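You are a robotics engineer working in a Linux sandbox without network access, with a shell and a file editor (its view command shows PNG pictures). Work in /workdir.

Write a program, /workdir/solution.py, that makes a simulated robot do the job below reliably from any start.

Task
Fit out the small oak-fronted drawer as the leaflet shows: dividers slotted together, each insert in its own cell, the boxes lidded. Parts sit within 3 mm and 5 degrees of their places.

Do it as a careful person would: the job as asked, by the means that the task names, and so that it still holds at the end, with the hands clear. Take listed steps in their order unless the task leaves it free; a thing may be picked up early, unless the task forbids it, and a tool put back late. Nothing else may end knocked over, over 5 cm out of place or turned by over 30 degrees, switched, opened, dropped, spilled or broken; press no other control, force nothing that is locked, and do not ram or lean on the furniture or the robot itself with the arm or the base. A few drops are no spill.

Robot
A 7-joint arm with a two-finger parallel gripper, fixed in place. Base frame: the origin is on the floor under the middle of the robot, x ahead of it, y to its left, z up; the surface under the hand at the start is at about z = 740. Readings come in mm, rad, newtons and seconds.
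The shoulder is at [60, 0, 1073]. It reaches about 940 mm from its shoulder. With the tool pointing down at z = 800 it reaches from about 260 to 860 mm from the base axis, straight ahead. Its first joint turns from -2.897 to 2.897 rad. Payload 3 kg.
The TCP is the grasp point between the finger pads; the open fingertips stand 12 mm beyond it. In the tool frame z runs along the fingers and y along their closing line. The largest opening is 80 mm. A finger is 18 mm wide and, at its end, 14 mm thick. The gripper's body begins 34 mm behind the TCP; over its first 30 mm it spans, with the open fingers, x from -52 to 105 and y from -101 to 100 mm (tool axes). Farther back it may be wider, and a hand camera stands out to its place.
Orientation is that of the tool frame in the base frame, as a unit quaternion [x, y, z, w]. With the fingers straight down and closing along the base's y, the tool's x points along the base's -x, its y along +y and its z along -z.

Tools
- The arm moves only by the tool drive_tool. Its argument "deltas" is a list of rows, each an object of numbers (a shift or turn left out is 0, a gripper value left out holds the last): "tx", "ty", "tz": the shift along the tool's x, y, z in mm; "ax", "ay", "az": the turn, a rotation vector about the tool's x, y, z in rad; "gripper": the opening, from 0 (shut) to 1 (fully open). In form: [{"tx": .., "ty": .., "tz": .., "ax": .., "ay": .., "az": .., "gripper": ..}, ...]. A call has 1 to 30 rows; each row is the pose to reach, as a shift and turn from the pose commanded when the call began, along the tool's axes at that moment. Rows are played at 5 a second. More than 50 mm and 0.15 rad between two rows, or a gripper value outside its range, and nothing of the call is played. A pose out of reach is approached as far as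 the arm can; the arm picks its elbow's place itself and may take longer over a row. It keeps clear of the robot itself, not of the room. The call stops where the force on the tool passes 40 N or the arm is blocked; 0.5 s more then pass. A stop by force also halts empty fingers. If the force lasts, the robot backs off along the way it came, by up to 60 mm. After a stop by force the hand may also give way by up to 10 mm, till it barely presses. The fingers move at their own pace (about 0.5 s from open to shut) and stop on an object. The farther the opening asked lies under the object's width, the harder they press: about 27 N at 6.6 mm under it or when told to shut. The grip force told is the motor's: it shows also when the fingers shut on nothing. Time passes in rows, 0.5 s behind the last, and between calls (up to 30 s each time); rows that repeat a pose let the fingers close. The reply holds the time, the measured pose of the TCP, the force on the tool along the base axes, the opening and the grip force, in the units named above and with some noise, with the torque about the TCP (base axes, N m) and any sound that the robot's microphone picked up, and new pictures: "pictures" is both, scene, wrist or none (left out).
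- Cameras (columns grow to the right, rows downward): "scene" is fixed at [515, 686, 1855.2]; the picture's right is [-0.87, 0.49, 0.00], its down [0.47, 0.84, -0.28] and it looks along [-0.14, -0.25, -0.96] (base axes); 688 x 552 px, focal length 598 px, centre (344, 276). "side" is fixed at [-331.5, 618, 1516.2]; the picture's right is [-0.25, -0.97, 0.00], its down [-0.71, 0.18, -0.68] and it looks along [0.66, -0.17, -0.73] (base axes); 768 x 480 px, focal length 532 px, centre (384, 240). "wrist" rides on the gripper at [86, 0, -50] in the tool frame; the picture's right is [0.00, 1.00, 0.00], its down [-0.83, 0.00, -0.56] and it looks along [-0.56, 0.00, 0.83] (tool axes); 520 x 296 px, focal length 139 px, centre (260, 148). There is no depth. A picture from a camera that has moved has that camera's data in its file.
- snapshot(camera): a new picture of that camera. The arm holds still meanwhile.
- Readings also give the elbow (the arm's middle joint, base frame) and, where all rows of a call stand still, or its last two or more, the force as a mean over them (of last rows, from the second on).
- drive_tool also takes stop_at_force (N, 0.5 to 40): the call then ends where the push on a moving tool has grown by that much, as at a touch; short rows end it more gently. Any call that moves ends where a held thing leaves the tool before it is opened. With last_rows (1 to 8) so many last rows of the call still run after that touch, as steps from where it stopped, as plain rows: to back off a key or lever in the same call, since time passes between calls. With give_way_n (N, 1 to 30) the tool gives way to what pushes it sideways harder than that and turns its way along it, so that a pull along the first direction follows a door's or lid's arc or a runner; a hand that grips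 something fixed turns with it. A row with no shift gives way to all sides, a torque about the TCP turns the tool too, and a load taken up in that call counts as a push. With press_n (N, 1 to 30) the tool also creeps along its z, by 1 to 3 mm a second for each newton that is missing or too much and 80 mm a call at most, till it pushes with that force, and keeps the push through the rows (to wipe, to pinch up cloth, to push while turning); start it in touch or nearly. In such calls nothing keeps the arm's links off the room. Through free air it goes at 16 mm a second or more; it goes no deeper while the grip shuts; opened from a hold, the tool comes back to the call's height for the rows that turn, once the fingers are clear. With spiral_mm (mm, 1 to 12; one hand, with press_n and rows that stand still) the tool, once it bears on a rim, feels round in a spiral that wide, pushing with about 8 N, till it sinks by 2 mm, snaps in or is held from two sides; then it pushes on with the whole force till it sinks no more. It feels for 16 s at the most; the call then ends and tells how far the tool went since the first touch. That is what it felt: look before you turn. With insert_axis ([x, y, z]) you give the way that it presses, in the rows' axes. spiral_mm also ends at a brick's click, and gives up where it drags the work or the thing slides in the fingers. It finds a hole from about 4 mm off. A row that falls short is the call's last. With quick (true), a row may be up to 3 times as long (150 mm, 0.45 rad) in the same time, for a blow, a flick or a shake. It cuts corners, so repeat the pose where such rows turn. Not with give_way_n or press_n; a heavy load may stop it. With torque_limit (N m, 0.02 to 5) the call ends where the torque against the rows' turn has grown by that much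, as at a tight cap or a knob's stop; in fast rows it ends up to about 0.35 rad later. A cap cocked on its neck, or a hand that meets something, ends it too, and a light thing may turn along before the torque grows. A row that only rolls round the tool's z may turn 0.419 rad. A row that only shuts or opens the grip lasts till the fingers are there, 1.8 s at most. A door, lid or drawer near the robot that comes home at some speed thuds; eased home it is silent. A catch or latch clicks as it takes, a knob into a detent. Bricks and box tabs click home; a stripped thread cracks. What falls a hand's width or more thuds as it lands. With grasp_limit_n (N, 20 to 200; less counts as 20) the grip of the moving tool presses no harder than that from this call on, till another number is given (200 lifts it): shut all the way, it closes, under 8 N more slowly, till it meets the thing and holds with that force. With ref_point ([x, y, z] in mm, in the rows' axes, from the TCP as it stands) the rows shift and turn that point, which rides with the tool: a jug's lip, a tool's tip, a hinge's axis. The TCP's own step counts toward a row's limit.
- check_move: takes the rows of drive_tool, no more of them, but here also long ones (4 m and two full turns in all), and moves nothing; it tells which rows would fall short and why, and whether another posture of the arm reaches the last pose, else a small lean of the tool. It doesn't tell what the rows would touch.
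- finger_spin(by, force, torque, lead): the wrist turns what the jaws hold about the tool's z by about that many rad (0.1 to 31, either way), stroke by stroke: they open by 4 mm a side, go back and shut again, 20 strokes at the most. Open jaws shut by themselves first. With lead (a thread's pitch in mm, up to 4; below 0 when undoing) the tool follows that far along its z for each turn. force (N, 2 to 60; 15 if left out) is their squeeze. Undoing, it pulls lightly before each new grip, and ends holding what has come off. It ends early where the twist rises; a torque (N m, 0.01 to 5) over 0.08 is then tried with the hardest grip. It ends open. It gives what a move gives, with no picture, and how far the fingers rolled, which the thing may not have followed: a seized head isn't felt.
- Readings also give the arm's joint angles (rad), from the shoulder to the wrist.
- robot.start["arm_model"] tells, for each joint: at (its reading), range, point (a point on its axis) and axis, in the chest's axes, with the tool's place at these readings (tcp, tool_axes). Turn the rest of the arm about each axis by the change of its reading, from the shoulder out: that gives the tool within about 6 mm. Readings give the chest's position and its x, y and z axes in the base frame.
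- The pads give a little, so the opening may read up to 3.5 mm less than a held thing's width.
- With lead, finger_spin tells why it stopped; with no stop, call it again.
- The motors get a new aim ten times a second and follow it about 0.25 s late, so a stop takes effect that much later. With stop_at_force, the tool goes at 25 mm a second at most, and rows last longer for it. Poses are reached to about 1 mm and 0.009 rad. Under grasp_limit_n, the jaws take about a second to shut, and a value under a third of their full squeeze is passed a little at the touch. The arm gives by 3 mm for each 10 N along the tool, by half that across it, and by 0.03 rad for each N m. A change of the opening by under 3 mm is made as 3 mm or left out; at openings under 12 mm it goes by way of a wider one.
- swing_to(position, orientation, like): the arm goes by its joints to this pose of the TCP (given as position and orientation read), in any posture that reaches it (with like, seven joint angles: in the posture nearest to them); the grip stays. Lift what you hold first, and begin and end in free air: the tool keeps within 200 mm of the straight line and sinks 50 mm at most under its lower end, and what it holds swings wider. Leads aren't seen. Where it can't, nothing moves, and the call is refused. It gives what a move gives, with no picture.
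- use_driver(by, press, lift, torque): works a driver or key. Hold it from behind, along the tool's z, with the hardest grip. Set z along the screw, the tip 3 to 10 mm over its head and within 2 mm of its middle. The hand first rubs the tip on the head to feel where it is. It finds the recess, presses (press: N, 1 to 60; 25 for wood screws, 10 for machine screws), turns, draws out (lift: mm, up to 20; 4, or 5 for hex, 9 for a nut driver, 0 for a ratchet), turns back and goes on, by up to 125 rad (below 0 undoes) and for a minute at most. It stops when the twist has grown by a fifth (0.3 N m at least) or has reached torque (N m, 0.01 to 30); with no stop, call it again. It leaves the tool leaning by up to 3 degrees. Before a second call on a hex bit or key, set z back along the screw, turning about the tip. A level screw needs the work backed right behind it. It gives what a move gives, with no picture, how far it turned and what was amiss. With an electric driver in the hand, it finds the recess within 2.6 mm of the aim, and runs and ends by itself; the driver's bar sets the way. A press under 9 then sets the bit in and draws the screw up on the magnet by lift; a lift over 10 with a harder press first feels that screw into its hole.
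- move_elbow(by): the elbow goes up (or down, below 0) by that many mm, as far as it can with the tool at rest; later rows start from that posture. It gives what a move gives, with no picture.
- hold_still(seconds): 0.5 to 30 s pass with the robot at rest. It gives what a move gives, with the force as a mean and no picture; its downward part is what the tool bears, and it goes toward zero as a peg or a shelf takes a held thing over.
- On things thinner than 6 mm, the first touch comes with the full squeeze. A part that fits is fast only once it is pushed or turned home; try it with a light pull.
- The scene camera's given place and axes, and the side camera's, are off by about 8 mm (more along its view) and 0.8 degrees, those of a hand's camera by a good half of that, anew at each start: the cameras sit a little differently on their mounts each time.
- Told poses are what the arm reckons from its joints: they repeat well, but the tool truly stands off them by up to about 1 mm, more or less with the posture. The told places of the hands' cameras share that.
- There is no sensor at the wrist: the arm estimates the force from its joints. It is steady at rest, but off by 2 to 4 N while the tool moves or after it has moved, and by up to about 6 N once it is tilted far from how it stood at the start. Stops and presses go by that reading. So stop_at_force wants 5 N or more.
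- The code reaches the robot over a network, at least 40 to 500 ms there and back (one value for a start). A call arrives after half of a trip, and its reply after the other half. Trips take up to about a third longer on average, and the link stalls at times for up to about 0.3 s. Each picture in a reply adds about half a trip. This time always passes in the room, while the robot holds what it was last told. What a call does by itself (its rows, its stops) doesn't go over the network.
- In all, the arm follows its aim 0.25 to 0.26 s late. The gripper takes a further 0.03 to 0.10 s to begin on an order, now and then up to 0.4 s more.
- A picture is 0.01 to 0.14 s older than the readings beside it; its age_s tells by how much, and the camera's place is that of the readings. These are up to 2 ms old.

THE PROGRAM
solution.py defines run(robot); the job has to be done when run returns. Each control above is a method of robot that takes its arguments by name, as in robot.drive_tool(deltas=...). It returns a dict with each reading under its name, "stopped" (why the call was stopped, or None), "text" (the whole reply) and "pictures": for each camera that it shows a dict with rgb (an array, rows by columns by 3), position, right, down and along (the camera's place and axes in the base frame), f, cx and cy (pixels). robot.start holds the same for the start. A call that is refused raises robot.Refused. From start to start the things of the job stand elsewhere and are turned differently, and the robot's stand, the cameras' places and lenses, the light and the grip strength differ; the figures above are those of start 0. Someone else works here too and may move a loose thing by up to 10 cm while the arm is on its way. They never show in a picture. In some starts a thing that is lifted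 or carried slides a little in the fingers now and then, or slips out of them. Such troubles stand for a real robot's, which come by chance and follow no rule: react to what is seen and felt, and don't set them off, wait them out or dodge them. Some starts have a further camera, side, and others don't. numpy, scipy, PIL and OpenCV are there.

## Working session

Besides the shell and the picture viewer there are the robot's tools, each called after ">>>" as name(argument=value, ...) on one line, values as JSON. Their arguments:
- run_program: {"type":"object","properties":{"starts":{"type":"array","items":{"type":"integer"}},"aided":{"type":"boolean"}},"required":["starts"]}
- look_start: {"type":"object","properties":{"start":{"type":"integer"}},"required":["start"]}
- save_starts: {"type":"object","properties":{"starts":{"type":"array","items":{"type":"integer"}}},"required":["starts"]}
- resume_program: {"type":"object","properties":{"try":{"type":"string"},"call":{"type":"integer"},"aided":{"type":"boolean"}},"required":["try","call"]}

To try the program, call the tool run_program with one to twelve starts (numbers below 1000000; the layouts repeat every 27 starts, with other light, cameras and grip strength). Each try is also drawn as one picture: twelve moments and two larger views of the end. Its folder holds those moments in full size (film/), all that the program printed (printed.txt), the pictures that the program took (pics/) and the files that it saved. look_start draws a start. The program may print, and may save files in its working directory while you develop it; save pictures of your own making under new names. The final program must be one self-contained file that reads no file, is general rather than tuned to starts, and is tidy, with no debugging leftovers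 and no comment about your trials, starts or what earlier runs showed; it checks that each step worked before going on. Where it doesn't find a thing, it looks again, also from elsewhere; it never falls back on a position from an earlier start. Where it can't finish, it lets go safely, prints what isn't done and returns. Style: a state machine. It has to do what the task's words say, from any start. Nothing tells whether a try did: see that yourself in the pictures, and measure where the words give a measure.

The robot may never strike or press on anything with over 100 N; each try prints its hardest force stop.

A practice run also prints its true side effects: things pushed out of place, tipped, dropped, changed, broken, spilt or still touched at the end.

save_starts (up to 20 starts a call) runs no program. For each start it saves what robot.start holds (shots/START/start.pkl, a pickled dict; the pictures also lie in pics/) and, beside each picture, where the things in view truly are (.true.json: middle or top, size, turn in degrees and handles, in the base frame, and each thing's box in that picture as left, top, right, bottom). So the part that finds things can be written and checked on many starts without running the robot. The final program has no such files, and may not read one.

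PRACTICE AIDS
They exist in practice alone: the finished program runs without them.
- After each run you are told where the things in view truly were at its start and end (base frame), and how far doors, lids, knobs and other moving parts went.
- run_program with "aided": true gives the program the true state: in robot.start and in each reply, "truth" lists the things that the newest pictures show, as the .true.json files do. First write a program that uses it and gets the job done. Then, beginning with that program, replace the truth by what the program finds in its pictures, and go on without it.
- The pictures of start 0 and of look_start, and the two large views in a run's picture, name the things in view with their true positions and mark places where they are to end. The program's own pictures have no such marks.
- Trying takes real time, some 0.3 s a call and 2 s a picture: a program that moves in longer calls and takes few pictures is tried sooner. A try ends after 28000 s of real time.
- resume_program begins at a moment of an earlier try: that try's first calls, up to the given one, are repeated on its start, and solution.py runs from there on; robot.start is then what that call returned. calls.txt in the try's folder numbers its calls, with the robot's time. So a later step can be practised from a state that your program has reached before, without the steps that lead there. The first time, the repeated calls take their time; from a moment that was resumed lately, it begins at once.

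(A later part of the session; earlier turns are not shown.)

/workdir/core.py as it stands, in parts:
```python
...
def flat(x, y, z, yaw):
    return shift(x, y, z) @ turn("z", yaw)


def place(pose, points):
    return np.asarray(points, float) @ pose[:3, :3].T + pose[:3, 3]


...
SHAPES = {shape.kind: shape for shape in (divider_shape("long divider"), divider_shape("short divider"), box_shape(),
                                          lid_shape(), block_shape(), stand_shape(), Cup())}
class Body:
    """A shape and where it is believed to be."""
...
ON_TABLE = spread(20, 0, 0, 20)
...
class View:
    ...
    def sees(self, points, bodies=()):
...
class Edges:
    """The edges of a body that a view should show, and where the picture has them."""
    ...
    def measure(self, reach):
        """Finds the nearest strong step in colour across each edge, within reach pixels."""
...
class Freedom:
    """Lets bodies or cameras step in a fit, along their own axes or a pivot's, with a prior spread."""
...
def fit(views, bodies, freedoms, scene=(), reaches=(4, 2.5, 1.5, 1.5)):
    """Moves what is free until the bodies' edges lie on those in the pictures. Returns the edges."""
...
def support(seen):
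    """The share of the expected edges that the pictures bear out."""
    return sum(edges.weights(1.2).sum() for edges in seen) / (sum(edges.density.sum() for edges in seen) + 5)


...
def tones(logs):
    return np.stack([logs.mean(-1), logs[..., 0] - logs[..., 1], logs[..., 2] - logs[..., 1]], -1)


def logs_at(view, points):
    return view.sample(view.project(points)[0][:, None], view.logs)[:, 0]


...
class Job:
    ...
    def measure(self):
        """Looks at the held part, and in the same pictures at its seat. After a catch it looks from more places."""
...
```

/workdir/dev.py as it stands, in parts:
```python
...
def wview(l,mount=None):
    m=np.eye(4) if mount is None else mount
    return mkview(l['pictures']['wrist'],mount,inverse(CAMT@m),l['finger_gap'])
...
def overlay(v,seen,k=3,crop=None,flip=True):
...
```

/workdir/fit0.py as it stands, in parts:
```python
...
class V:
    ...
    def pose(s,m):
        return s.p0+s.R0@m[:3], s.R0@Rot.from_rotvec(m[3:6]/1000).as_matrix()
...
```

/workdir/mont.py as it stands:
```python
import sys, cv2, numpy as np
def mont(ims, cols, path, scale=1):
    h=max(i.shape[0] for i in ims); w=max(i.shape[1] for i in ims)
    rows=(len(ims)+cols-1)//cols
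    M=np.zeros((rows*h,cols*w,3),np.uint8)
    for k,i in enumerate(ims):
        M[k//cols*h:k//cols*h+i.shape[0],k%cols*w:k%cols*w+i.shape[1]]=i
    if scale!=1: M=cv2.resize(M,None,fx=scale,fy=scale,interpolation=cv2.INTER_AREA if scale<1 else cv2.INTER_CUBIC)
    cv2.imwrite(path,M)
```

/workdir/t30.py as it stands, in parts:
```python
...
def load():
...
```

```bash
cd /workdir && sed -n 1,360p src/70_job.py
```

```text
# ---------------------------------------------------------------------- job

# Rounds of looks for loose parts: x and y in the drawer's frame, distance, and yaw against the bearing.
SURVEYS = (((0, 60, 330, 0), (-300, 0, 260, 0), (270, -70, 330, 0), (300, 200, 330, 0), (480, 20, 330, 0)),
           ((-300, -30, 260, 70), (0, -150, 330, 0), (60, 170, 330, 80), (350, 330, 330, -50)),
           ((450, -80, 330, 80), (280, 60, 330, 100), (-300, 200, 330, 0), (-480, 0, 330, 0)))
# Places round the seat to look at a held part from, in mm toward the camera and sideways.
HOVERS = ((35, 0), (-70, 0), (-40, 0), (0, 45), (0, -45), (20, 0))
# How far an insert is set off its computed place, along and across, each time that it has caught on its way in.
NUDGES = ((0, 0), (0, 0), (0, 1.2), (0, -1.2), (1.5, 0), (-1.5, 0))
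SWAY = 1.3  # of a divider across its grooves, as it enters them
HOVER = CARRY_HEIGHT - TABLE - WALL_TOP
TIPPED = 0.04  # rad, of a divider in the fingers
TRIES = 8


class Stuck(Exception):
    """The job cannot go on."""


class Job:
    """A state machine: each state is a method that returns the next state."""

    def __init__(self, robot):
        self.arm = Arm(robot)
        self.slots = leaflet_steps()
        self.fixed, self.loose = [], []  # the drawer and the leaflet; parts not yet in place
        self.planner = self.slot = self.part = self.plan = None
        self.held = None  # the part's pose in the tool frame while it is in the fingers
        self.origin = None  # the poses of the part and the hand where it was taken
        self.lost = None  # a part that has to be searched for, where it was last known to be
        self.vanished = []  # parts that a survey has not found again, and that may have been knocked over
        self.bias = np.eye(4)  # from the arm's reckoning to what the camera shows at the drawer
        self.restarts = 0
        self.catches = 0  # how often the held part has caught on its way in
        self.tip = 0.0  # how far the held divider seems tipped in the fingers, in rad
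        self.levelled = False  # whether the held divider has been levelled since then
        self.felt = False  # whether the part was felt to reach its seat

    def run(self):
        state = self.find_drawer
        while state:
            dbg("STATE", state.__name__, self.arm.reply["t"], "call", len(getattr(self.arm.robot, "log", [0])) - 1)  #DEV
            try:
                state = state()
            except (Stuck, self.arm.robot.Refused) as trouble:
                print("Cannot go on:", trouble)
                state = {self.give_up: self.finish, self.finish: None}.get(state, self.give_up)
        left = [str(slot) for slot in self.slots if not slot.part]
        print("Not done: " + "; ".join(left) if left else "The drawer is fitted out.")

    # ---- what is known

    @property
    def drawer(self):
        return self.fixed[0]

    @property
    def placed(self):
        return [slot.part for slot in self.slots if slot.part]

    @property
    def scene(self):
        return self.fixed + self.placed + self.loose

    def others(self, part):
        return without(self.scene, part)

    def missing(self, kind):
        """How many parts of a kind a survey should find. A lost divider is left to the search."""
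        known = self.scene + [self.lost] * bool(self.lost and "divider" in self.lost.kind)
        return sum(slot.kind == kind for slot in self.slots) - sum(body.kind == kind for body in known)

    def holding(self):
        width = self.plan.grip.width
        return max(width - 4, 1.2) < self.arm.gap < width + 2.5

    def box_under(self, slot):
        """The slot of the box that a lid's slot lies on. None for other slots."""
        boxes = [other for other in self.slots if other.kind == "box" and slot.kind == "lid"]
        return min(boxes, key=lambda other: gap_to(other.pose, slot.pose), default=None)

    def seat_of(self, slot):
        """Where a slot's part is to stand: on its box, or midway between its cell's sides as they are."""
        seat = self.drawer.pose @ slot.pose
        if slot.kind == "lid":
            box = self.box_under(slot).part
            yaw = (heading(box.pose[:3, 0]) - heading(seat[:3, 0]) + 45) % 90 - 45
            return flat(*box.pose[:2, 3], seat[2, 3], heading(seat[:3, 0]) + yaw)
        for side in self.slots:
            if side.part and "divider" in side.kind and "divider" not in slot.kind:
                across = place(inverse(side.pose), slot.pose[:3, 3])[1]
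                if abs(across) < PITCH:
                    there = place(inverse(side.part.pose), seat[:3, 3] + (0, 0, DIVIDER_HEIGHT))[1]
                    seat = shift(*side.part.pose[:3, 1] * (1, 1, 0) * (np.copysign(across, there) - there) / 2) @ seat
        return seat

    def hover(self):
        """Where the held part is measured: over its seat, or a divider with its end beyond the drawer."""
        hand = self.hand_over_seat(HOVER)
        beyond = shift(*place(turn("z", hand_yaw(hand)), (-45, 0, 0))) @ hand
        return beyond if self.part.kind == "short divider" and self.room([beyond]) >= 10 else hand

    def hand_over_seat(self, height, along=0.0, across=0.0):
        """The hand's pose that has the held part over its seat, its foot at a height over the drawer's walls."""
        seat = self.seat_of(self.slot) @ turn("z", self.plan.twist)
        over = shift(z=TABLE + WALL_TOP + height - seat[2, 3]) @ seat @ shift(along, across)
        return inverse(self.bias) @ over @ inverse(self.held)

    # ---- moving

    def room(self, poses):
        """How far the hand and its load stay from the leaflet and from the arm's limits, up to 20 mm."""
        board = hull_of(self.fixed[1:])
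        rooms = [min(clearance(pose, 80, board, 20.0), 20 + 3 * reach_margin(pose)) for pose in poses]
        if self.held is not None and len(board):
            rooms += [box_distance(place(inverse(pose @ self.held), board), self.part.shape.boxes).min()
                      for pose in poses]
        return min(rooms)

    def travel(self, target, **options):
        """Goes up, across and down to a pose, around the leaflet. False if it did not get there."""
        arm, load = self.arm, corners(hand_boxes(80))
        if self.held is not None:
            load = np.vstack([load, place(self.held, corners(self.part.shape.boxes))])

        def raised(pose):
            return shift(z=max(CARRY_HEIGHT - place(pose, load)[:, 2].min(), 0)) @ pose

        def drawn_in(pose, radius):
            out = (pose[:3, 3] - SHOULDER) * (1, 1, 0)
            return shift(*out * min(radius / np.linalg.norm(out) - 1, 0)) @ pose

        def upright(pose):
            return raised(hand_pose(pose[:3, 3], hand_yaw(pose)))

        def room(route):
            return self.room([pose for a, b in zip(route, route[1:]) for pose in between(a, b)])

        start, end = raised(arm.aim), raised(target)
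        routes = ([[start, end]] + [[start, drawn_in(start, r), drawn_in(end, r), end] for r in (700, 600, 500, 400)]
                  + [[start, upright(start), end], [start, upright(end), end]])
        route = next((route for route in routes if room(route) >= 20), None) or max(routes, key=room)
        if room(route) < 20 or len(route) > 2: dbg("route", len(route), room(route))  #DEV
        return arm.move(*route, target, **options)

    def feel(self, way, force, step=5.0, pushes=4):
        """Goes a straight way, unless something bears the hand first. Returns how much of it is left."""
        arm, left = self.arm, np.linalg.norm(way)
        goal, along = arm.aim[:3, 3] + way, way / max(left, 1e-6)
        for _ in range(pushes):
            before, steps = left, np.linspace(0, left, 2 + int(left / step))[1:]
            arrived = arm.play([shift(*k * along) @ arm.aim for k in (*steps, left)], stop_at_force=force)
            left = (goal - arm.pose[:3, 3]) @ along
            if not arrived: dbg("lower", left, arm.force, arm.stopped[:40])  #DEV
            if arrived or not 2.5 < left < before - 1.5:
                break
        return left

    def lower(self, height, force, **options):
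        return self.feel(np.array((0, 0, min(height - self.arm.aim[2, 3], -0.1))), force, **options)

    def come_down(self, top):
        """Brings the held part to a pose over the drawer, from straight above. False if it touched something."""
        above = shift(z=HOVER - 7) @ top
        if gap_to(self.arm.aim, above) > 20:
            self.arm.move(above, step=20)
        return self.arm.move(shift(z=15) @ top, top, step=12, stop_at_force=12)

    def rise(self):
        """Takes the empty hand up out of the way, and opens it."""
        self.held = None
        self.arm.move(shift(*45 * way_out(self.arm.aim)) @ self.arm.aim, step=15)
        self.arm.move(shift(z=30) @ self.arm.aim, opening=80, pictures="wrist")

    def let_go(self):
        self.arm.grip(max(self.arm.gap + 9, 14))
        self.rise()

    # ---- looking

    def look_at(self, point, distance, yaws=(0, 40, -40, 90), tilts=(-25, -12, 0, 12, 30)):
        """A wrist view of a point of the base frame, from a clear pose. None if there is no such pose."""
        points = hull_of(self.scene)
        for hand in look_poses(point, distance, yaws, tilts):
            if clearance(hand, 80, points) >= 25 and self.travel(hand, opening=80, pictures="wrist"):
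                return self.arm.view()
        return None

    def find_mouth(self, cup):
        """Turns a cup's pose so that its mouth is up or, by a look at each end, where it truly is."""
        cups = sorted((Body(cup.shape, pose) for pose in cup.shape.flips(cup.pose)), key=lambda body: lean(body.pose))
        if cup.toppled:
            ends = heading(cup.pose[:3, 2]) - heading(cup.middle - SHOULDER) + np.array((0, 180))
            views = [self.look_at(cup.middle, 170, (yaw, yaw + 25, yaw - 25), (20, 10, 0)) for yaw in ends]
            cups.sort(key=lambda body: mouth_lightness(body, list(filter(None, views)), self.scene))
            dbg("MOUTH", [mouth_lightness(body, list(filter(None, views)), self.scene) for body in cups], cups[0].pose[:3, 2])  #DEV
        cup.pose = cups[0].pose

    def follow_drawer(self, view):
        """Keeps up with the drawer and all that is in it, should it have been pushed."""
        drawer, before = self.drawer, self.drawer.pose
        score = refine(drawer, [view], self.others(self.part), spread(3, 0, 0, 1), (6, 4, 2.5, 1.5), loose=False)
        if score < 0.4:
            found = find(DRAWER, [view], [], before[:3, 3], 130, cell=4, count=6, enough=score + 0.1)
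            drawer.pose = found[0].pose if found else drawer.pose if score > 0.25 else before
        move, drawer.pose = drawer.pose @ inverse(before), before
        points = place(before, corners(DRAWER.boxes))
        if np.abs(place(move, points) - points).max() > 2:
            dbg("DRAWER MOVED", score, to_step(inverse(before) @ move @ before) * MRAD)  #DEV
            for body in [drawer, *self.placed]:
                body.pose = move @ body.pose

    def sight(self, views, boxes=()):
        """Corrects the poses of views on the drawer, fitting the dividers and the given boxes along."""
        self.follow_drawer(views[-1])
        reckoned, dividers = views[-1].pose, [body for body in self.placed if "divider" in body.kind]
        freedoms = ([Freedom([view], spread(1.2, 1.2, 0.25, 0.25)) for view in views]
                    + [Freedom([body], (0.3, 0.4, 0.1, 0.008, 0, 0.003)) for body in dividers]
                    + [Freedom([body], spread(0.8, 0, 0, 1.2)) for body in boxes])
        seen = fit(views, [self.drawer, *dividers, *boxes], freedoms, self.others(self.part))
        self.bias = views[-1].pose @ inverse(reckoned)
        dbg("sight", support(seen), *[(f.step * f.sigma * MRAD).round(1) for f in freedoms[:len(views)] + freedoms[len(views) + len(dividers):]])  #DEV
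        for view in views[-2:-1]: show("sight", view, seen)  #DEV

    def look_in_hand(self, views):
        """Measures how the part sits in the fingers."""
        shape = self.part.shape
        if "divider" in shape.kind:
            held, self.tip = divider_in_hand(shape.kind, self.held, views[0], 6 if self.levelled else 1.2)
            if self.levelled or abs(self.tip) < TIPPED:
                self.held = held
        else:
            twirl = 0.03 if self.plan.grip.yaw_step < shape.period else 0.005
            self.held = pose_in_hand(shape, self.held, views, twirl)
        for view in views:
            view.riders = view.riders + [(self.held, grown(shape.boxes, 1.5))]

    def sits(self, slot, part, views, guesses=()):
        """Whether views show a part in its seat, not above it or at another guess. Sets its pose and score."""
        seat, scene, shape = self.seat_of(slot), self.others(part), part.shape
        if slot.kind == "lid":
            shape = shape.only(shape.edges[:, 2] >= shape.level)
        home = best_fit(shape, views, scene, [seat], spread(1, 0.4, 0, 1.5))
        other = best_fit(shape, views, scene, [shift(z=z) @ seat for z in (0, 5, 14, 25)] + [*guesses], FITTED)
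        points = corners(shape.boxes)
        off = max(np.abs(place(other[1], points) - place(seat, points))[:, 2].max(), gap_to(other[1], seat) / 2)
        margin = 0.03 if not self.felt else 0.08 if slot.kind == "lid" else 0.2
        seated = other[0] < home[0] + margin or off < 3.5
        part.score, part.pose = home if seated else other
        dbg("sits", slot, len(views), seated, home[0], to_step(inverse(seat) @ home[1])[[0, 1, 2, 5]] * [1, 1, 1, 1e3], other[0], off, (to_step(inverse(seat) @ other[1]) * MRAD).round(1))  #DEV
        for view in views[:4] if guesses else views[-1:]: show("sits", view, [Edges(view, part, scene).measure(1.5)])  #DEV
        return seated

    def gather(self, views, enough):
        """Adds the missing parts that views show well enough to the loose ones."""
        middle = place(self.drawer.pose, (50, 50, 0))
        for kind, shape in SHAPES.items():
            if self.missing(kind):
                foot, cell = (TABLE + RACK, 2.5) if "divider" in kind else (TABLE, 3.0)
                self.loose += find(shape, views, self.scene, middle, 600, self.missing(kind), foot, cell, enough=enough)

    # ---- states

    def find_drawer(self):
        """Finds the drawer in any picture, then makes sure of it from above."""
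        arm = self.arm
        for bearing in (None, 0, 60, -60, 110):
            if bearing is not None:
                self.travel(hand_pose(place(turn("z", bearing), (450, 0, TABLE + 320)), bearing), pictures="both")
            found = [body for camera in list(arm.reply["pictures"])
                     for body in find(DRAWER, [arm.view(camera)], [], (300, 0), 900, cell=6, count=6, enough=0.3)]
            if found:
                centre = max(found, key=lambda body: body.score).pose[:3, 3]
                view = self.look_at(centre, 400)
                self.fixed = find(DRAWER, [view], [], centre, 120, cell=4, count=6, enough=0.3) if view else []
            if self.fixed:
                self.drawer.pose = max(both_ways(self.drawer.pose), key=lambda pose: oak_match(pose, view))
                return self.find_leaflet
        raise Stuck("the drawer was not found")

    def find_leaflet(self):
        """Finds the leaflet's board, which the hand has to keep clear of."""
        behind, views = place(self.drawer.pose, (0, 200, 0)), [self.arm.view()]
        for yaw in (0, 50, -50, None):
            self.fixed[1:] = find(LEAFLET, views, self.fixed[:1], behind, 220, cell=5)
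            if self.fixed[1:] or yaw is None:
                break
            views += filter(None, [self.look_at(behind, 450, [yaw])])
        dbg("fixed", len(views), [(b.kind, round(b.score, 2), to_step(b.pose)[[0, 1, 5]]) for b in self.fixed])  #DEV
        return self.calibrate

    def calibrate(self):
        """Finds how the wrist camera sits on its mount, from views of the drawer from all round."""
        arm = self.arm
        views = [self.look_at(place(self.drawer.pose, (x, 0, 35)), 190, (yaw, yaw + 20, yaw - 20), (-12, 0, 12))
                 for x, yaw in ((60, -70), (-90, 10), (90, 10), (-60, 90), (0, 165))]
        views = [view for view in views if view]
        if len(views) < 3:
            raise Stuck("the drawer cannot be seen from enough sides")
        before = self.drawer.pose
        score, arm.mount, self.drawer.pose = best(find_mount(views, pose) for pose in both_ways(before))
        dbg("mount", len(views), to_step(arm.mount) * MRAD, [round(score, 2)], to_step(self.drawer.pose) * MRAD)  #DEV
        if score > 0.45 and before[:3, 0] @ self.drawer.pose[:3, 0] > 0:
            self.planner = Planner(inverse(arm.view().hand_in_camera)[0, 3])
            return self.survey
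        self.restarts += 1
        if self.restarts == 3:
            raise Stuck("the drawer does not look as expected")
        if score > 0.45:
            return self.find_leaflet
        self.fixed, arm.mount = [], None
        return self.find_drawer

    def survey(self):
        """Finds all parts that are not in place, looking from more places while any is missing."""
        known, views = self.loose + self.vanished, []
        self.loose = [body for body in self.loose if body.fallen]
        for looks in SURVEYS:
            for x, y, distance, yaw in looks:
                point = place(self.drawer.pose, (x, y, 0))
                views += filter(None, [self.look_at(point, distance, (yaw, yaw + 40, yaw - 40))])
            if not views:
                continue
            self.follow_drawer(views[0])
            behind = place(self.drawer.pose, (0, 200, 0))
            self.fixed[1:] = find(LEAFLET, views, self.fixed[:1], behind, 220, cell=5) or self.fixed[1:]
            self.gather(views, 0.55)
            self.gather(views, 0.22)
            dbg("survey", len(views), [(b.kind[:2], round(b.score, 2), *b.pose[:2, 3].round()) for b in self.loose])  #DEV
            for body in [body for body in self.loose if body.score <= 0.55 and not body.fallen]:
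                close = list(filter(None, [self.look_at(body.pose[:3, 3], 210)]))
                views += close
                if close and refine(body, close, self.scene) < 0.35:
                    self.loose.remove(body)
            if not any(self.missing(kind) for kind in SHAPES):
                break
        self.vanished = [body for body in known if self.missing(body.kind)
                         and all(gap_to(body.pose, other.pose) > 15 for other in self.loose)]
        return self.choose

    def choose(self):
        """Takes up the leaflet's next step, with the part that is easiest to get."""
        self.slot = next((slot for slot in self.slots if not slot.part), None)
        if not self.slot:
            return self.inspect
        self.slot.tries += 1
        if self.slot.tries > TRIES:
            raise Stuck(f"the {self.slot} was not found, reached or got in, in {TRIES} tries")
        self.arm.raise_elbow()
        self.plan = self.planner.step(self.slot.kind, self.seat_of(self.slot), self.loose, self.scene)
        if not self.plan:
            dbg("NO PLAN", self.slot)  #DEV
            doubtful = [body for body in self.loose if body.fallen] + [self.lost]
            doubtful += [body for body in self.vanished if body.kind == self.slot.kind and self.missing(body.kind)]
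            self.lost = next(filter(None, doubtful), None)
            return self.search if self.lost and self.slot.tries % 2 else self.survey
        self.part = self.plan.part
        dbg("plan", self.slot, self.part.pose[:3, 3], "FALLEN" * bool(self.part.fallen), "ASIDE" * (self.plan.spot is not None), [round(float(v), 1) for v in self.plan[4:7]], "lean", 180 - lean(self.part.pose @ self.plan.take), self.plan.grip[3:6], self.plan.grip.face, "margin", reach_margin(self.part.pose @ self.plan.take))  #DEV
        return self.approach
```

```bash
cd /workdir && sed -n 361,700p src/70_job.py
```

```text
    def approach(self):
        """Goes above the part and looks at it and its neighbours again, as they may have been moved."""
        part, hand = self.part, self.part.pose @ self.plan.take
        if not self.travel(shift(*75 * way_out(hand)) @ hand, opening=80, pictures="wrist"):
            self.planner.beyond.append(hand)
            return self.choose
        view, scene, moved = self.arm.view(), self.scene, False
        for body in sorted(self.loose, key=lambda body: gap_to(body.pose, part.pose)):
            before = body.pose
            in_sight = view.sees(place(before, body.shape.edges[:, :3]), scene).mean()
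            if body.fallen or body is not part and (gap_to(before, part.pose) > 220 or in_sight < 0.3):
                continue
            score = refine(body, [view], scene, spread(3, 0, 0, 3), (6, 4, 2.5, 1.5), loose=False)
            if body is part or score < 0.5: dbg("approach", body.kind, body is part, score, in_sight, to_step(inverse(before) @ body.pose) * MRAD)  #DEV
            if score < (0.55 if body is part else 0.3):
                show("moved", view, [Edges(view, body, scene).measure(2)])  #DEV
                found = find(body.shape, [view], self.others(body), before[:3, 3], 130, foot=before[2, 3],
                             enough=max(score + 0.1, 0.4))
                dbg("refind", [(b.score, to_step(inverse(before) @ b.pose)) for b in found])  #DEV
                if found or score < 0.3:
                    body.pose = found[0].pose if found else before
                if body is part and not found and score < 0.3:
                    return self.survey
            moved |= gap_to(before, body.pose) > 6 or np.linalg.norm(to_step(inverse(before) @ body.pose)[3:]) > 0.15
        return self.choose if moved else self.drag if self.plan.grip is DRAG else self.grasp

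    def drag(self):
        """Presses the shut fingers on a divider that lies where the hand has no room to take it, and drags it out."""
        arm, part, plan = self.arm, self.part, self.plan
        hand, way = part.pose @ plan.take, (plan.spot - part.pose)[:3, 3]
        if arm.move(shift(z=30) @ hand, opening=0) and self.lower(hand[2, 3] - 6, 6) < 16:
            aside = shift(*way - part.pose[:3, 0] * (way @ part.pose[:3, 0]) * (1, 1, 0)) @ arm.aim
            arm.play([arm.aim] * 4 + between(arm.aim, aside, 4) + between(aside, shift(*way) @ arm.aim, 6), press_n=9)
            dbg("DRAG", way, arm.force, arm.reply["text"].split("\n")[-1])  #DEV
            part.pose = plan.spot
        return self.back_off

    def grasp(self):
        """Lowers the open fingers round the part, makes sure that it is there, and takes it."""
        arm, part, plan = self.arm, self.part, self.plan
        hand, fallen = part.pose @ plan.take, part.fallen
        tolerance = 6 if fallen else 3
        self.planner.barred.append(hand)
        if (not arm.move(shift(*70 * way_out(hand)) @ hand, opening=plan.opening)
                or self.feel(hand[:3, 3] - arm.aim[:3, 3], 10, step=10) > tolerance):
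            return self.back_off
        for look in range(4):
            view = arm.view()
            sigma = spread(0.7, 0.5, 0.3, 0.3) if fallen else spread(2, 0.7, 0, 2)
            score = refine(part, [view], self.scene, sigma, (3, 2) if fallen else (6, 4, 2.5, 1.5), loose=False)
            error = to_step(inverse(view.hand) @ part.pose @ plan.take)
            show("grasp", view, [Edges(view, part, self.scene).measure(1.5)])  #DEV
            dbg("grasp", score, error * MRAD)  #DEV
            if score < 0.15 and not fallen or np.abs(error[:3]).max() > (12 if look < 3 else tolerance):
                return self.back_off
            if np.abs(error[:3]).max() < 1.5 or look == 3:
                break
            arm.move(arm.pose @ shift(*error[:3]), stop_at_force=10, pictures="wrist")
        arm.grip(0)
        dbg("gap", arm.gap, arm.force, arm.reply["grip_force"])  #DEV
        if not self.holding():
            arm.grip(max(plan.opening, arm.gap + 9))
            return self.back_off
        self.planner.barred.pop()
        # Closing fingers centre the part, and square it unless it is round where they meet it.
        error *= (1, 0, 1, 1, 1, 1) if plan.grip.yaw_step < 90 else (1, 0, 1, 0, 1, 0)
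        self.held, self.origin, self.bias = from_step(error) @ inverse(plan.hold), (part.pose, arm.pose), np.eye(4)
        self.catches, self.levelled, self.felt = 0, False, False
        if not fallen:
            self.planner.homes[part.kind] = part.pose
        return self.carry

    def back_off(self):
        """Rises from a grasp that has failed, to look anew."""
        self.rise()
        if not self.part.fallen:
            return self.survey
        self.lost = self.part
        return self.search

    def carry(self):
        """Lifts the part and brings it over its place."""
        arm, plan = self.arm, self.plan
        if plan.spot is None:
            target = self.hover()
        else:
            target = shift(z=40) @ plan.spot @ turn("z", plan.twist) @ inverse(self.held)
        arrived = arm.move(shift(z=24) @ arm.aim, step=8) and self.travel(target, step=30, pictures="wrist")
        if not self.holding():
            return self.recover
        if not arrived:
            return self.put_back
        return self.measure if plan.spot is None else self.set_aside

    def set_aside(self):
        """Sets the part down on the free spot below it."""
        arm, spot = self.arm, self.plan.spot @ turn("z", self.plan.twist)
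        if not self.plan.grip.face:
            self.look_in_hand([arm.view()])
        hand = spot @ inverse(self.held)
        arm.move(shift(z=35) @ hand)
        left = self.lower(hand[2, 3] - 1, 8)
        if not self.holding():
            return self.recover
        if left > 10:
            return self.put_back
        self.let_go()
        self.part.pose = spot
        if not self.part.fallen:
            return self.choose
        self.lost = self.part
        return self.search

    def put_back(self):
        """Returns the part to where it was taken, or a fallen one to where it stood, to try another grasp."""
        part, spots = self.part, [self.origin[0]]
        if part.fallen and self.plan.spot is None:
            spots = [self.planner.homes[part.kind] @ turn("z", twist) for twist in part.shape.twists]
        self.planner.barred.append(self.origin[1])
        part.pose = min(spots, key=lambda spot: strain(spot @ inverse(self.held)))
        hand = part.pose @ inverse(self.held)
        self.travel(shift(z=40) @ hand, step=30)
        if self.holding():
            self.lower(hand[2, 3] - 1, 8)
        if not self.holding():
            return self.recover
        self.let_go()
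        return self.inspect if "divider" in part.kind and self.placed else self.choose

    def recover(self):
        """Rises from where the part has slipped out of the fingers."""
        self.lost = self.part
        self.lost.pose = self.arm.pose @ self.held
        dbg("SLIP", self.part.kind, self.lost.pose[:3, 3] - self.origin[0][:3, 3], place(inverse(self.drawer.pose), self.lost.pose[:3, 3]))  #DEV
        self.rise()
        return self.search

    def search(self):
        """Looks from all round at where the lost part was, and finds it however it lies."""
        part, last = self.lost, self.lost.pose
        point = np.r_[part.middle[:2], TABLE + 35]
        self.loose = without(self.loose, part)
        for distance, radius in ((200, 30), (300, 110)):
            views = [self.look_at(point, distance, (yaw, yaw + 20, yaw - 20), (-12, 0, 12, 30))
                     for yaw in (-75, -20, 40, 100, 165)]
            views = [view for view in views if view]
            if not views:
                continue
            if gap_to(last, self.drawer.pose) < 200:
                self.sight(views)
            dump(self, views, part, last)  #DEV
            guesses = [last, *tumbled(part.shape, views, self.scene, last, radius)]
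            guesses += [self.origin[0]] if part is self.part else []
            part.score, part.pose = either_way_up(part.shape, views, self.scene, guesses)
            if part.kind == "cup":
                self.find_mouth(part)
            seated = part.kind == self.slot.kind and self.sits(self.slot, part, views, [part.pose])
            if seated and (self.felt or part.score > 0.4):
                self.lost = None
                return self.tick_off(part)
            dbg("SEARCH", len(views), part.score, place(part.pose, part.shape.middle), "lean", lean(part.pose), place(inverse(self.drawer.pose), place(part.pose, part.shape.middle)))  #DEV
            if part.score > 0.4:
                if not part.fallen:
                    part.pose = flat(*part.pose[:3, 3], heading(part.pose[:3, 0]))
                self.loose.append(part)
                self.lost, self.felt = None, False
                return self.choose
        part.pose = last
        return self.survey

    def measure(self):
        """Looks at the held part, and in the same pictures at its seat. After a catch it looks from more places."""
        arm, hover, views = self.arm, self.hover(), []
        divider = "divider" in self.part.kind
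        level = turn("z", hand_yaw(hover) + 180)
        hands = [shift(*place(level, (*offset, 0))) @ hover for offset in HOVERS if self.catches and not divider]
        for hand in [hand for hand in hands if self.room([hand]) >= 15][:2] + [hover]:
            arrived = gap_to(arm.pose, hand) < 3 or self.travel(hand, step=30, pictures="wrist")
            if not self.holding():
                return self.recover
            views.append(arm.view())
        if not arrived:
            return self.put_back
        self.look_in_hand(views)
        below = self.box_under(self.slot)
        if below:
            below.part.pose = self.seat_of(below)
        self.sight(views, [below.part] if below else [])
        doubtful = abs(self.tip) > TIPPED or self.part.fallen
        if not divider:
            return self.insert
        return self.level if doubtful and not self.levelled else self.thread

    def level(self):
        """Stands a divider on the oak front or a side wall within the loosened fingers, and grips it anew."""
        arm, slot = self.arm, self.slot.pose
        if self.part.kind == "long divider":
            rest = shift(0, OAK_MIDDLE, OAK_TOP)
        else:
            rest = flat(np.copysign(HALF_WIDTH + WALL / 2 + 1, slot[0, 3] - 1), 6, WALL_TOP, 90)
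        hand = inverse(self.bias) @ self.drawer.pose @ rest @ turn("z", self.plan.twist) @ inverse(self.held)
        over = shift(z=60) @ hand
        arrived = arm.move(shift(z=max(over[2, 3] - arm.aim[2, 3], 0)) @ arm.aim, over, shift(z=35) @ hand, step=30)
        left = self.lower(hand[2, 3], 12) if arrived else np.inf
        dbg("LEVEL", left, arm.force)  #DEV
        if self.holding() and left < 16:
            arm.grip(arm.gap + 7)
            arm.move(hand, step=5, stop_at_force=12)
            arm.grip(0)
            self.held = inverse(shift(z=arm.pose[2, 3] - hand[2, 3]) @ hand) @ hand @ self.held
        self.levelled = True
        if self.holding():
            arm.move(shift(z=20) @ arm.aim, step=10)
        return self.measure if self.holding() else self.recover

    def thread(self):
        """Enters a divider end by end: the near end is felt to its groove's bottom, then the far end is lowered."""
        arm, half, end = self.arm, self.part.shape.hull[:, 0].max(), np.sign(self.held[0, 0])

        def hand(depth, rise, along, across=0.0):
            hinge = self.held @ shift(end * half, 0, depth)
            tipped = hinge @ turn("y", end * np.degrees(rise / 2 / half)) @ inverse(hinge)
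            return self.hand_over_seat(-depth, end * along, across) @ tipped

        def enter(start, goal):
            """Sways on the way, so that an end that meets a groove's lip slips off it."""
            rows = enumerate(np.linspace(start, goal, 19))
            return arm.play([hand(*row, SWAY * np.sin(k * np.pi / 3)) for k, row in rows], stop_at_force=14)

        def lag():
            return end * (inverse(arm.pose @ self.held) @ arm.aim @ self.held)[0, 3]

        if not (self.come_down(hand(-4, 12, -1)) and enter((-1, 12, -1), (10, 12, -1))):
            return self.withdraw
        for along in np.arange(1.5, 7):
            arm.play([hand(10, 12, along)] * 2)
            dbg("push", along, lag())  #DEV
            if lag() > 1.1:
                break
        entered = enter((10, 12, along), (10, 3, along)) and arm.play([hand(10, 0, along)] * 2, stop_at_force=14)
        dbg("turned", lag(), to_step(inverse(arm.aim) @ arm.pose) * MRAD)  #DEV
        along -= lag() + 0.55
        if not (entered and arm.play([hand(depth, 0, along) for depth in (10, 12, 15, 17)], stop_at_force=12)):
            return self.withdraw
        # An end that hangs on a wall takes little force, but bends the wrist and tips the divider in the fingers.
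        bend = to_step(inverse(arm.aim @ self.held) @ arm.pose @ self.held)
        tip = divider_in_hand(self.part.kind, self.held, arm.view())[1]
        dbg("thread", along, bend * MRAD, (tip - self.tip) * 1e3)  #DEV
        tipped = min(abs(tip), abs(tip - self.tip)) > TIPPED
        return self.withdraw if tipped or bend[2] > 2.5 or abs(bend[4]) > 0.009 else self.seat

    def insert(self):
        """Brings any other part to just over its place."""
        return self.seat if self.come_down(self.hand_over_seat(7, *NUDGES[self.catches])) else self.withdraw

    def seat(self):
        """Lowers the part to its seat by touch, and lets go. A lid that meets its box's rim is felt in."""
        arm, kind, grip = self.arm, self.slot.kind, self.plan.grip
        seat = self.hand_over_seat(self.slot.pose[2, 3] - WALL_TOP)
        drop = least_drop(self.bias @ seat, grip, hull_of(self.others(self.part)), grip.drop)
        drop = grip.drop if drop is None else drop
        press, enough = 0 if drop else 2, 1.6 + 0.15 * self.catches if kind == "lid" else 8
        left = self.lower(seat[2, 3] + drop - press, 6) - press
        dbg("insert", left, "drop", drop, arm.force, arm.gap)  #DEV
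        if left > enough and kind == "lid" and self.holding():
            arm.play([arm.aim] * 3, press_n=8, spiral_mm=4, insert_axis=(-arm.aim[2, :3]).tolist())
            left = arm.pose[2, 3] - seat[2, 3] - drop
            dbg("SPIRAL", left, to_step(inverse(seat) @ arm.pose) * MRAD, arm.reply["text"].split("\n")[-1])  #DEV
        if left > enough or not self.holding():
            return self.withdraw
        self.felt = True
        self.let_go()
        return self.check

    def withdraw(self):
        """Lifts a part that has caught on its way in, to measure it again. A divider will have tipped."""
        arm, divider = self.arm, "divider" in self.part.kind
        depth = self.hand_over_seat(0)[2, 3] - arm.pose[2, 3]
        dbg("CAUGHT", self.part.kind, self.catches, depth)  #DEV
        self.catches += 1
        if self.holding():
            arm.move(shift(z=max(depth + HOVER + 15, 10)) @ arm.aim, step=10)
        if not self.holding():
            return self.recover
        if self.catches == len(NUDGES) or divider and depth > 20:
            return self.put_back
        return self.level if divider else self.measure

    def check(self):
        """Makes sure in two pictures that the part sits in its place."""
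        part, slot, views = self.part, self.slot, [self.arm.view()]
        seat = part.pose = self.seat_of(slot)
        aside = wrist_turn(self.arm.pose) + np.array((70, -70, 110, -110, 0))
        views += filter(None, [self.look_at(place(seat, (0, 0, part.shape.level)), 150, aside, (0, -12, 12))])
        self.sight(views)
        if self.sits(slot, part, views) and (part.score > 0.45 or slot.kind != "lid" and "divider" not in slot.kind):
            self.loose.remove(part)
            return self.tick_off(part)
        self.lost, part.pose = part, seat
        return self.search

    def tick_off(self, part):
        self.slot.part, self.felt = part, False
        print(f"Placed the {self.slot}.")
        return self.choose

    def inspect(self):
        """Looks over the dividers so far or over the finished drawer, and takes up again what is out of its place."""
        views = [self.look_at(place(self.drawer.pose, (x, 0, 60)), 200, yaws, (0, -12, 12))
                 for x, yaws in ((-50, (-40, 0)), (50, (60, 0)))]
        views = [view for view in views if view]
        if views:
            self.sight(views)
        self.felt, finished = True, all(slot.part for slot in self.slots)
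        for slot in self.slots:
            in_sight = slot.kind != "box" and "divider" not in slot.kind if finished else slot.part
            if views and in_sight and slot.tries <= 3:
                seat = slot.part.pose
                if not self.sits(slot, slot.part, views) or not finished and slot.part.score < 0.45:
                    self.slot, self.lost, slot.part = slot, slot.part, None
                    self.lost.pose, slot.tries = seat, slot.tries + 1
                    return self.search
        return self.finish if finished else self.choose

    def give_up(self):
        """Sets down what is in the fingers."""
        if self.held is not None:
            self.put_back()
        return self.finish

    def finish(self):
        """Leaves the hand clear of everything."""
        self.arm.move(shift(z=max(TABLE + 230 - self.arm.aim[2, 3], 0)) @ self.arm.aim)
        return None


def run(robot):
    Job(robot).run()
```

```bash
cd /workdir && ls runs | tail -8; d=$(ls -d runs/037_* | head -1); ls $d | head -40; grep -n "approach\|survey" $d/dbg.txt | tail -12 | cut -c1-220; cat dev.py | head -60; cat x5.py
```

```text
030_start220
031_start220
032_start216
033_start216
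034_start218
035_start216
036_start216
037_start216
calls.txt
dbg.txt
film
film.png
log.pkl
ov002_sits.jpg
ov003_sits.jpg
ov004_sits.jpg
ov005_sits.jpg
ov006_grasp.jpg
ov007_hand.jpg
ov009_sits.jpg
ov010_sits.jpg
ov011_sits.jpg
ov012_sits.jpg
ov013_grasp.jpg
ov014_hand.jpg
ov015_sight.jpg
ov016_sits.jpg
ov017_grasp.jpg
ov018_hand.jpg
ov019_sits.jpg
ov020_moved.jpg
ov021_grasp.jpg
ov022_hand.jpg
ov023_sight.jpg
ov024_sits.jpg
ov025_grasp.jpg
ov027_sits.jpg
ov028_sits.jpg
ov029_sits.jpg
ov030_sits.jpg
ov031_grasp.jpg
ov032_grasp.jpg
ov033_hand.jpg
ov035_sits.jpg
ov036_sits.jpg
ov037_sits.jpg
ov038_sits.jpg
ov039_moved.jpg
190:STATE approach 1186.5 call 144
191:approach cup True 0.21 0.64 [0.15 0.97 0.   0.   0.   0.04]
194:STATE survey 1189.8 call 145
195:survey 5 [('cu', 0.34, 565.0, 281.0)]
198:STATE approach 1212.6 call 151
199:approach cup True 0.24 0.64 [0.67 0.6  0.   0.   0.   0.02]
202:STATE survey 1215.9 call 152
203:survey 5 [('cu', 0.35, 565.0, 281.0)]
206:STATE approach 1238.6 call 158
207:approach cup True 0.2 0.64 [ 0.54  0.61  0.    0.    0.   -0.01]
210:STATE survey 1241.9 call 159
211:survey 5 [('cu', 0.37, 565.0, 281.0)]
import pickle, numpy as np, cv2
from core import *
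from mont import mont
np.set_printoptions(precision=2,suppress=True,linewidth=200)
CAMT=frame([86.2,0,-51],Rotation.from_rotvec([-0.468,-0.468,1.520]).as_matrix())
def toolpose(l): return frame(l['position'],Rotation.from_quat(l['orientation']).as_matrix())
def wview(l,mount=None):
    m=np.eye(4) if mount is None else mount
    return mkview(l['pictures']['wrist'],mount,inverse(CAMT@m),l['finger_gap'])
def mkview(p,m,hic,gap):
    v=View(p,m); v.hand_in_camera=hic; v.riders=[(np.eye(4),grown(hand_boxes(gap)[:7],[2]*6+[0]))]; return v
def overlay(v,seen,k=3,crop=None,flip=True):
    im=cv2.resize(v.rgb[...,::-1].copy(),None,fx=k,fy=k,interpolation=cv2.INTER_CUBIC); allp=[]
    for e in seen:
        if e.view is not v or not len(e.points): continue
        uv=e.pixels(e.points); allp.append(uv)
        for a,m,c in zip(uv,e.misses(),e.contrast):
            col=(255,128,0) if c<.04 else (0,255,0) if abs(m)<.5 else (0,0,255)
            cv2.circle(im,tuple(((a+.5)*k-.5).round().astype(int)),1,col,-1)
    if crop:
        c=np.vstack(allp) if allp else np.array([[260,148.]]); c=(c.min(0)+c.max(0))/2
        c=np.clip((c*k).astype(int),crop,np.array(im.shape[1::-1])-crop); im=im[c[1]-crop:c[1]+crop,c[0]-crop:c[0]+crop]
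    return im[::-1,::-1] if flip else im
def kind_of(n):
    for k in SHAPES:
        if n.endswith(k): return k
def true_bodies(T):
    out=[]
    for t in T:
        k=kind_of(t['name'])
        if k: out.append(Body(SHAPES[k],flat(*t['centre'][:2],746 if 'divider' in k else 740,t['yaw'])))
    return out
def true_drawer(B):
    d=[b for b in B if 'divider' in b.kind]; c=np.mean([b.pose[:3,3] for b in d],0); y=heading(d[0].pose[:3,0])%180
    if y>170:y-=180
    return Body(DRAWER,flat(c[0],c[1],740,y-90)@shift(305,9))

ALL={**SHAPES,'drawer':DRAWER,'leaflet':LEAFLET}
def load_dump(path):
    S=pickle.load(open(path,'rb')); V=[]
    for d in S['views']:
        R=d['pose'][:3,:3]; v=View(dict(rgb=d['rgb'],right=R[:,0],down=R[:,1],along=R[:,2],position=d['pose'][:3,3],f=d['f'],cx=d['c'][0]+.5,cy=d['c'][1]+.5),np.eye(4))
        v.hand_in_camera=d['hic']; v.riders=[(np.eye(4),grown(hand_boxes(80)[:7],[2]*6+[0]))]; V.append(v)
    scene=[Body(ALL[k],p) for k,p in S['scene']]; pl=Planner(86.); pl.homes=S['homes']
    return S,V,scene,scene[len(scene)-S['nloose']:],pl
def refind(S,V,scene,radius=30):
    sh=SHAPES[S['kind']]; g=[S['last'],*tumbled(sh,V,scene,S['last'],radius),S['origin']]
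    b=Body(sh,None); b.score,b.pose=either_way_up(sh,V,scene,g); return b
def rel(scene,b):
    r=inverse(scene[0].pose)@b.pose; return b.kind[:5],place(r,b.shape.middle).round(),round(heading(r[:3,0])),round(lean(r))
import sys; sys.path.insert(0,'/workdir')
import devrun, core, numpy as np, itertools
from core import *
rng=np.random.default_rng(int(sys.modules['devrun'].CFG.get('seed',0)))
class J(Job):
    def find_drawer(s):
        st=devrun.restore(s,s.arm.robot); s.slot.tries=1; s.done=set()
        pl=s.planner; way=pl.way
        def forced(part,goal,scene):
            if part.toppled and 'divider' not in part.kind and s.force: return pl.righting(part,scene) or way(part,goal,scene)
            return way(part,goal,scene)
        pl.way=forced; s.force=True; s.again=[x for x in s.slots if x.kind=='stand']
        return getattr(s,st)
    def choose(s):
        slot=next((x for x in s.slots if not x.part),None)
        if slot and slot.kind=='cup' and s.again:
            slot=s.again.pop(); s.loose.append(slot.part); slot.part=None
        if slot and slot.kind in ('cup','stand') and id(slot) not in s.done:
            s.done.add(id(slot)); s.slot=slot; part=next(b for b in s.loose if b.kind==slot.kind); o=s.others(part)
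            spots=[p for p in free_spots(part,o,s.planner.homes) if np.linalg.norm(hull_of(o)[:,:2]-p[:2,3],axis=1).min()>80]
            goals=[p@turn('z',rng.uniform(0,360))@shift(z=30)@turn('y',90 if slot.kind=='cup' else 98)@shift(z=-30) for p in spots]
            s.plan=next(s.planner.moves(part,goals,o),None); s.part=part; core.dbg('TOPPLE',slot.kind,s.plan and s.plan.spot[:3,2:].T)
            if s.plan: return s.approach
        return super().choose()
    def look_in_hand(s,v):
        if s.plan.spot is None or lean(s.plan.spot)<45: super().look_in_hand(v)
def run(robot):
    devrun.run(robot,J)
```

```bash
cd /workdir && cat > t70.py <<'E'
from dev import *
L=pickle.load(open('runs/037_start216/log.pkl','rb'))
print(len(L), type(L[0]), [k for k in L[-1].keys()])
cup=Body(SHAPES['cup'],flat(565,281,740,0))
ims=[]
for i,l in enumerate(L):
    if i>=140 and l.get('pictures') and 'wrist' in l['pictures']:
        v=wview(l); b=Body(cup.shape,cup.pose.copy())
        e=support(fit([v],[b],[Freedom([b],ON_TABLE)],[],(8,4,2.5,1.5)))
        pts=place(b.pose,cup.shape.spots['steel'][:9,:3])
        if not v.sees(pts).all(): continue
        ring=place(b.pose,[(60*np.cos(a),60*np.sin(a),0) for a in np.arange(12)*np.pi/6]); tab=np.median(tones(logs_at(v,ring)),0)
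        t=tones(logs_at(v,pts))-tab
        print(i,round(e,2),np.median(t,0),t.min(0),t.max(0),np.linalg.norm(v.pose[:3,3]-b.pose[:3,3]).round())
        if len(ims)<6: ims.append(overlay(v,[Edges(v,b,[]).measure(1.5)],3,150))
cv2.imwrite('v/a.png',np.hstack(ims[:4]))
E
rm -f v/a.png; python t70.py | tail -20
```

```text
Traceback (most recent call last):
  File "/workdir/t70.py", line 3, in <module>
    print(len(L), type(L[0]), [k for k in L[-1].keys()])
                                          ^^^^^^^^^^
AttributeError: 'tuple' object has no attribute 'keys'
```

```bash
cd /workdir && cat devrun.py | head -70; python - <<'E'
import pickle
L=pickle.load(open('/workdir/runs/037_start216/log.pkl','rb'))
print(len(L), [type(x) for x in L[-1]])
E
```

```text
import pickle, time, traceback, devlog, core, numpy as np, os, json
CFG=json.load(open('/workdir/devcfg.json'))
class Cap(BaseException): pass
class Rec:
    def __init__(s,r):
        s.r=r; s.start=r.start; s.Refused=r.Refused; s.log=[('start',{},dict(r.start))]; s.job=None; s.drops=0; s.origin=None
        s.rng=np.random.default_rng(int(r.start['pictures']['wrist']['rgb'].sum())+CFG.get('seed',0))
    def call(s,n,k):
        out=getattr(s.r,n)(**k); s.log.append((n,k,dict(out)))
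        if len(s.log)>CFG['cap']: raise Cap()
        if out.get('stopped') and 'as much as was asked' not in out['stopped'] or 'out of reach' in out.get('text','') and n!='move_elbow' or 'sound' in out.get('text',''): devlog.dbg('!! call',len(s.log)-1,out['stopped'],[l for l in out['text'].split('\n') if 'reach' in l or 'sound' in l],out['position'],out['finger_gap'])
        return out
    def __getattr__(s,n):
        def f(**k):
            j=s.job
            # practice only (aided tries): let a part fall on the way, to exercise the recovery
            if 'truth' in s.start and CFG.get('drop') and n=='drive_tool' and j.held is not None and len(k['deltas'])>7 and 'stop_at_force' not in k and s.origin is not j.origin:
                s.origin=j.origin
                if not j.part.fallen and j.slot.tries==1 and s.rng.random()<CFG['drop'].get(j.part.kind,0):
                    rows=k['deltas']; c=int(s.rng.integers(1,len(rows))); g=min((j.arm.gap+9)/80,1)
                    rows=[dict(r) for r in rows[:c+2]]
                    for r in rows[c:]: r['gripper']=g
                    s.call(n,dict(deltas=rows)); out=dict(s.call(n,dict(deltas=[{'gripper':0.}]*3))); out['stopped']='dev drop'; devlog.dbg('DEVDROP',j.part.kind,c,len(k['deltas']))
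                    return out
            return s.call(n,k)
        return f
def run(robot,cls=None):
    devlog.ON[0]=True; r=Rec(robot); t=time.process_time(); core.REC=r
    core.print=lambda *a: (devlog.dbg('PRINT',*a), None if a[0].startswith('Placed') else print(*[str(x)[:70] for x in a]))
    try: r.job=job=(cls or core.Job)(r); job.run()
    except Cap: print('CAP')
    except Exception: print(traceback.format_exc()[-700:])
    finally:
        pickle.dump(r.log,open('log.pkl','wb')); print('cpu',round(time.process_time()-t),'calls',len(r.log))
class Un(pickle.Unpickler):
    def find_class(s,m,n): return getattr(core,n) if m.startswith('core') else super().find_class(m,n)
def restore(job,robot):
    """put the job into the saved state that matches the moment resumed"""
    import glob
    for f in glob.glob('/workdir/states/*.pkl'):
        S=Un(open(f,'rb')).load()
        if abs(S['reply']['t']-robot.start['t'])<0.35 and np.allclose(S['reply']['position'],robot.start['position'],atol=.3): break
    else: raise Exception('no state')
    job.__dict__.update(S['job']); a=job.arm; a.mount,a.camera_samples,a.aim=S['mount'],S['samples'],S['aim']
    for b in job.scene+[job.lost]*bool(job.lost): b.shape={**core.SHAPES,'drawer':core.DRAWER,'leaflet':core.LEAFLET}[b.kind]
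    old=job.planner; job.planner=core.Planner(core.inverse(a.view().hand_in_camera)[0,3]); job.planner.barred,job.planner.homes=old.barred,old.homes
    return S['state']
167 [<class 'str'>, <class 'dict'>, <class 'dict'>]
```

```bash
cd /workdir && sed -i 's/^L=pickle.load(open(\(.*\),.rb.))$/L=[x[2] for x in pickle.load(open(\1,"rb"))]/; /^print(len(L)/d' t70.py && python t70.py | tail -20
```

```text
141 0.53 [-0.99 -0.06  0.16] [-1.41 -0.12  0.1 ] [-0.65  0.    0.19] 346.0
143 0.72 [-0.95 -0.    0.05] [-1.78 -0.1  -0.03] [-0.85  0.19  0.16] 378.0
144 0.38 [-0.72 -0.07  0.14] [-1.19 -0.11  0.12] [ 0.41 -0.05  0.15] 211.0
145 0.24 [-1.21  0.02  0.06] [-1.41 -0.07  0.02] [-0.8   0.23  0.15] 217.0
146 0.64 [-1.38  0.09  0.02] [-1.71  0.02 -0.02] [-1.18  0.35  0.13] 446.0
148 0.53 [-1.05 -0.06  0.16] [-1.48 -0.09  0.07] [-0.66 -0.02  0.19] 347.0
150 0.73 [-1.02 -0.02  0.05] [-1.71 -0.1  -0.03] [-0.89  0.2   0.14] 377.0
151 0.39 [-0.72 -0.06  0.14] [-1.21 -0.1   0.12] [ 0.41 -0.05  0.15] 211.0
152 0.34 [-1.22  0.02  0.08] [-1.35 -0.08 -0.  ] [-0.85  0.26  0.15] 216.0
153 0.64 [-1.39  0.09  0.03] [-1.63  0.01 -0.01] [-1.21  0.31  0.11] 445.0
155 0.53 [-0.92 -0.05  0.16] [-1.47 -0.1   0.09] [-0.66  0.03  0.2 ] 346.0
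157 0.76 [-1.03  0.    0.06] [-1.75 -0.12 -0.11] [-0.88  0.21  0.14] 377.0
158 0.39 [-0.72 -0.06  0.14] [-1.21 -0.12  0.13] [ 0.4  -0.05  0.16] 211.0
159 0.33 [-1.26  0.06  0.07] [-1.43 -0.09 -0.05] [-0.94  0.25  0.15] 217.0
160 0.64 [-1.41  0.08  0.02] [-1.69  0.02 -0.04] [-1.22  0.34  0.16] 445.0
162 0.53 [-0.91 -0.06  0.16] [-1.45 -0.11  0.1 ] [-0.63  0.    0.2 ] 347.0
164 0.71 [-0.99 -0.02  0.05] [-1.78 -0.11 -0.04] [-0.86  0.19  0.16] 377.0
165 0.4 [-0.74 -0.06  0.14] [-1.18 -0.13  0.13] [ 0.42 -0.04  0.16] 211.0
```

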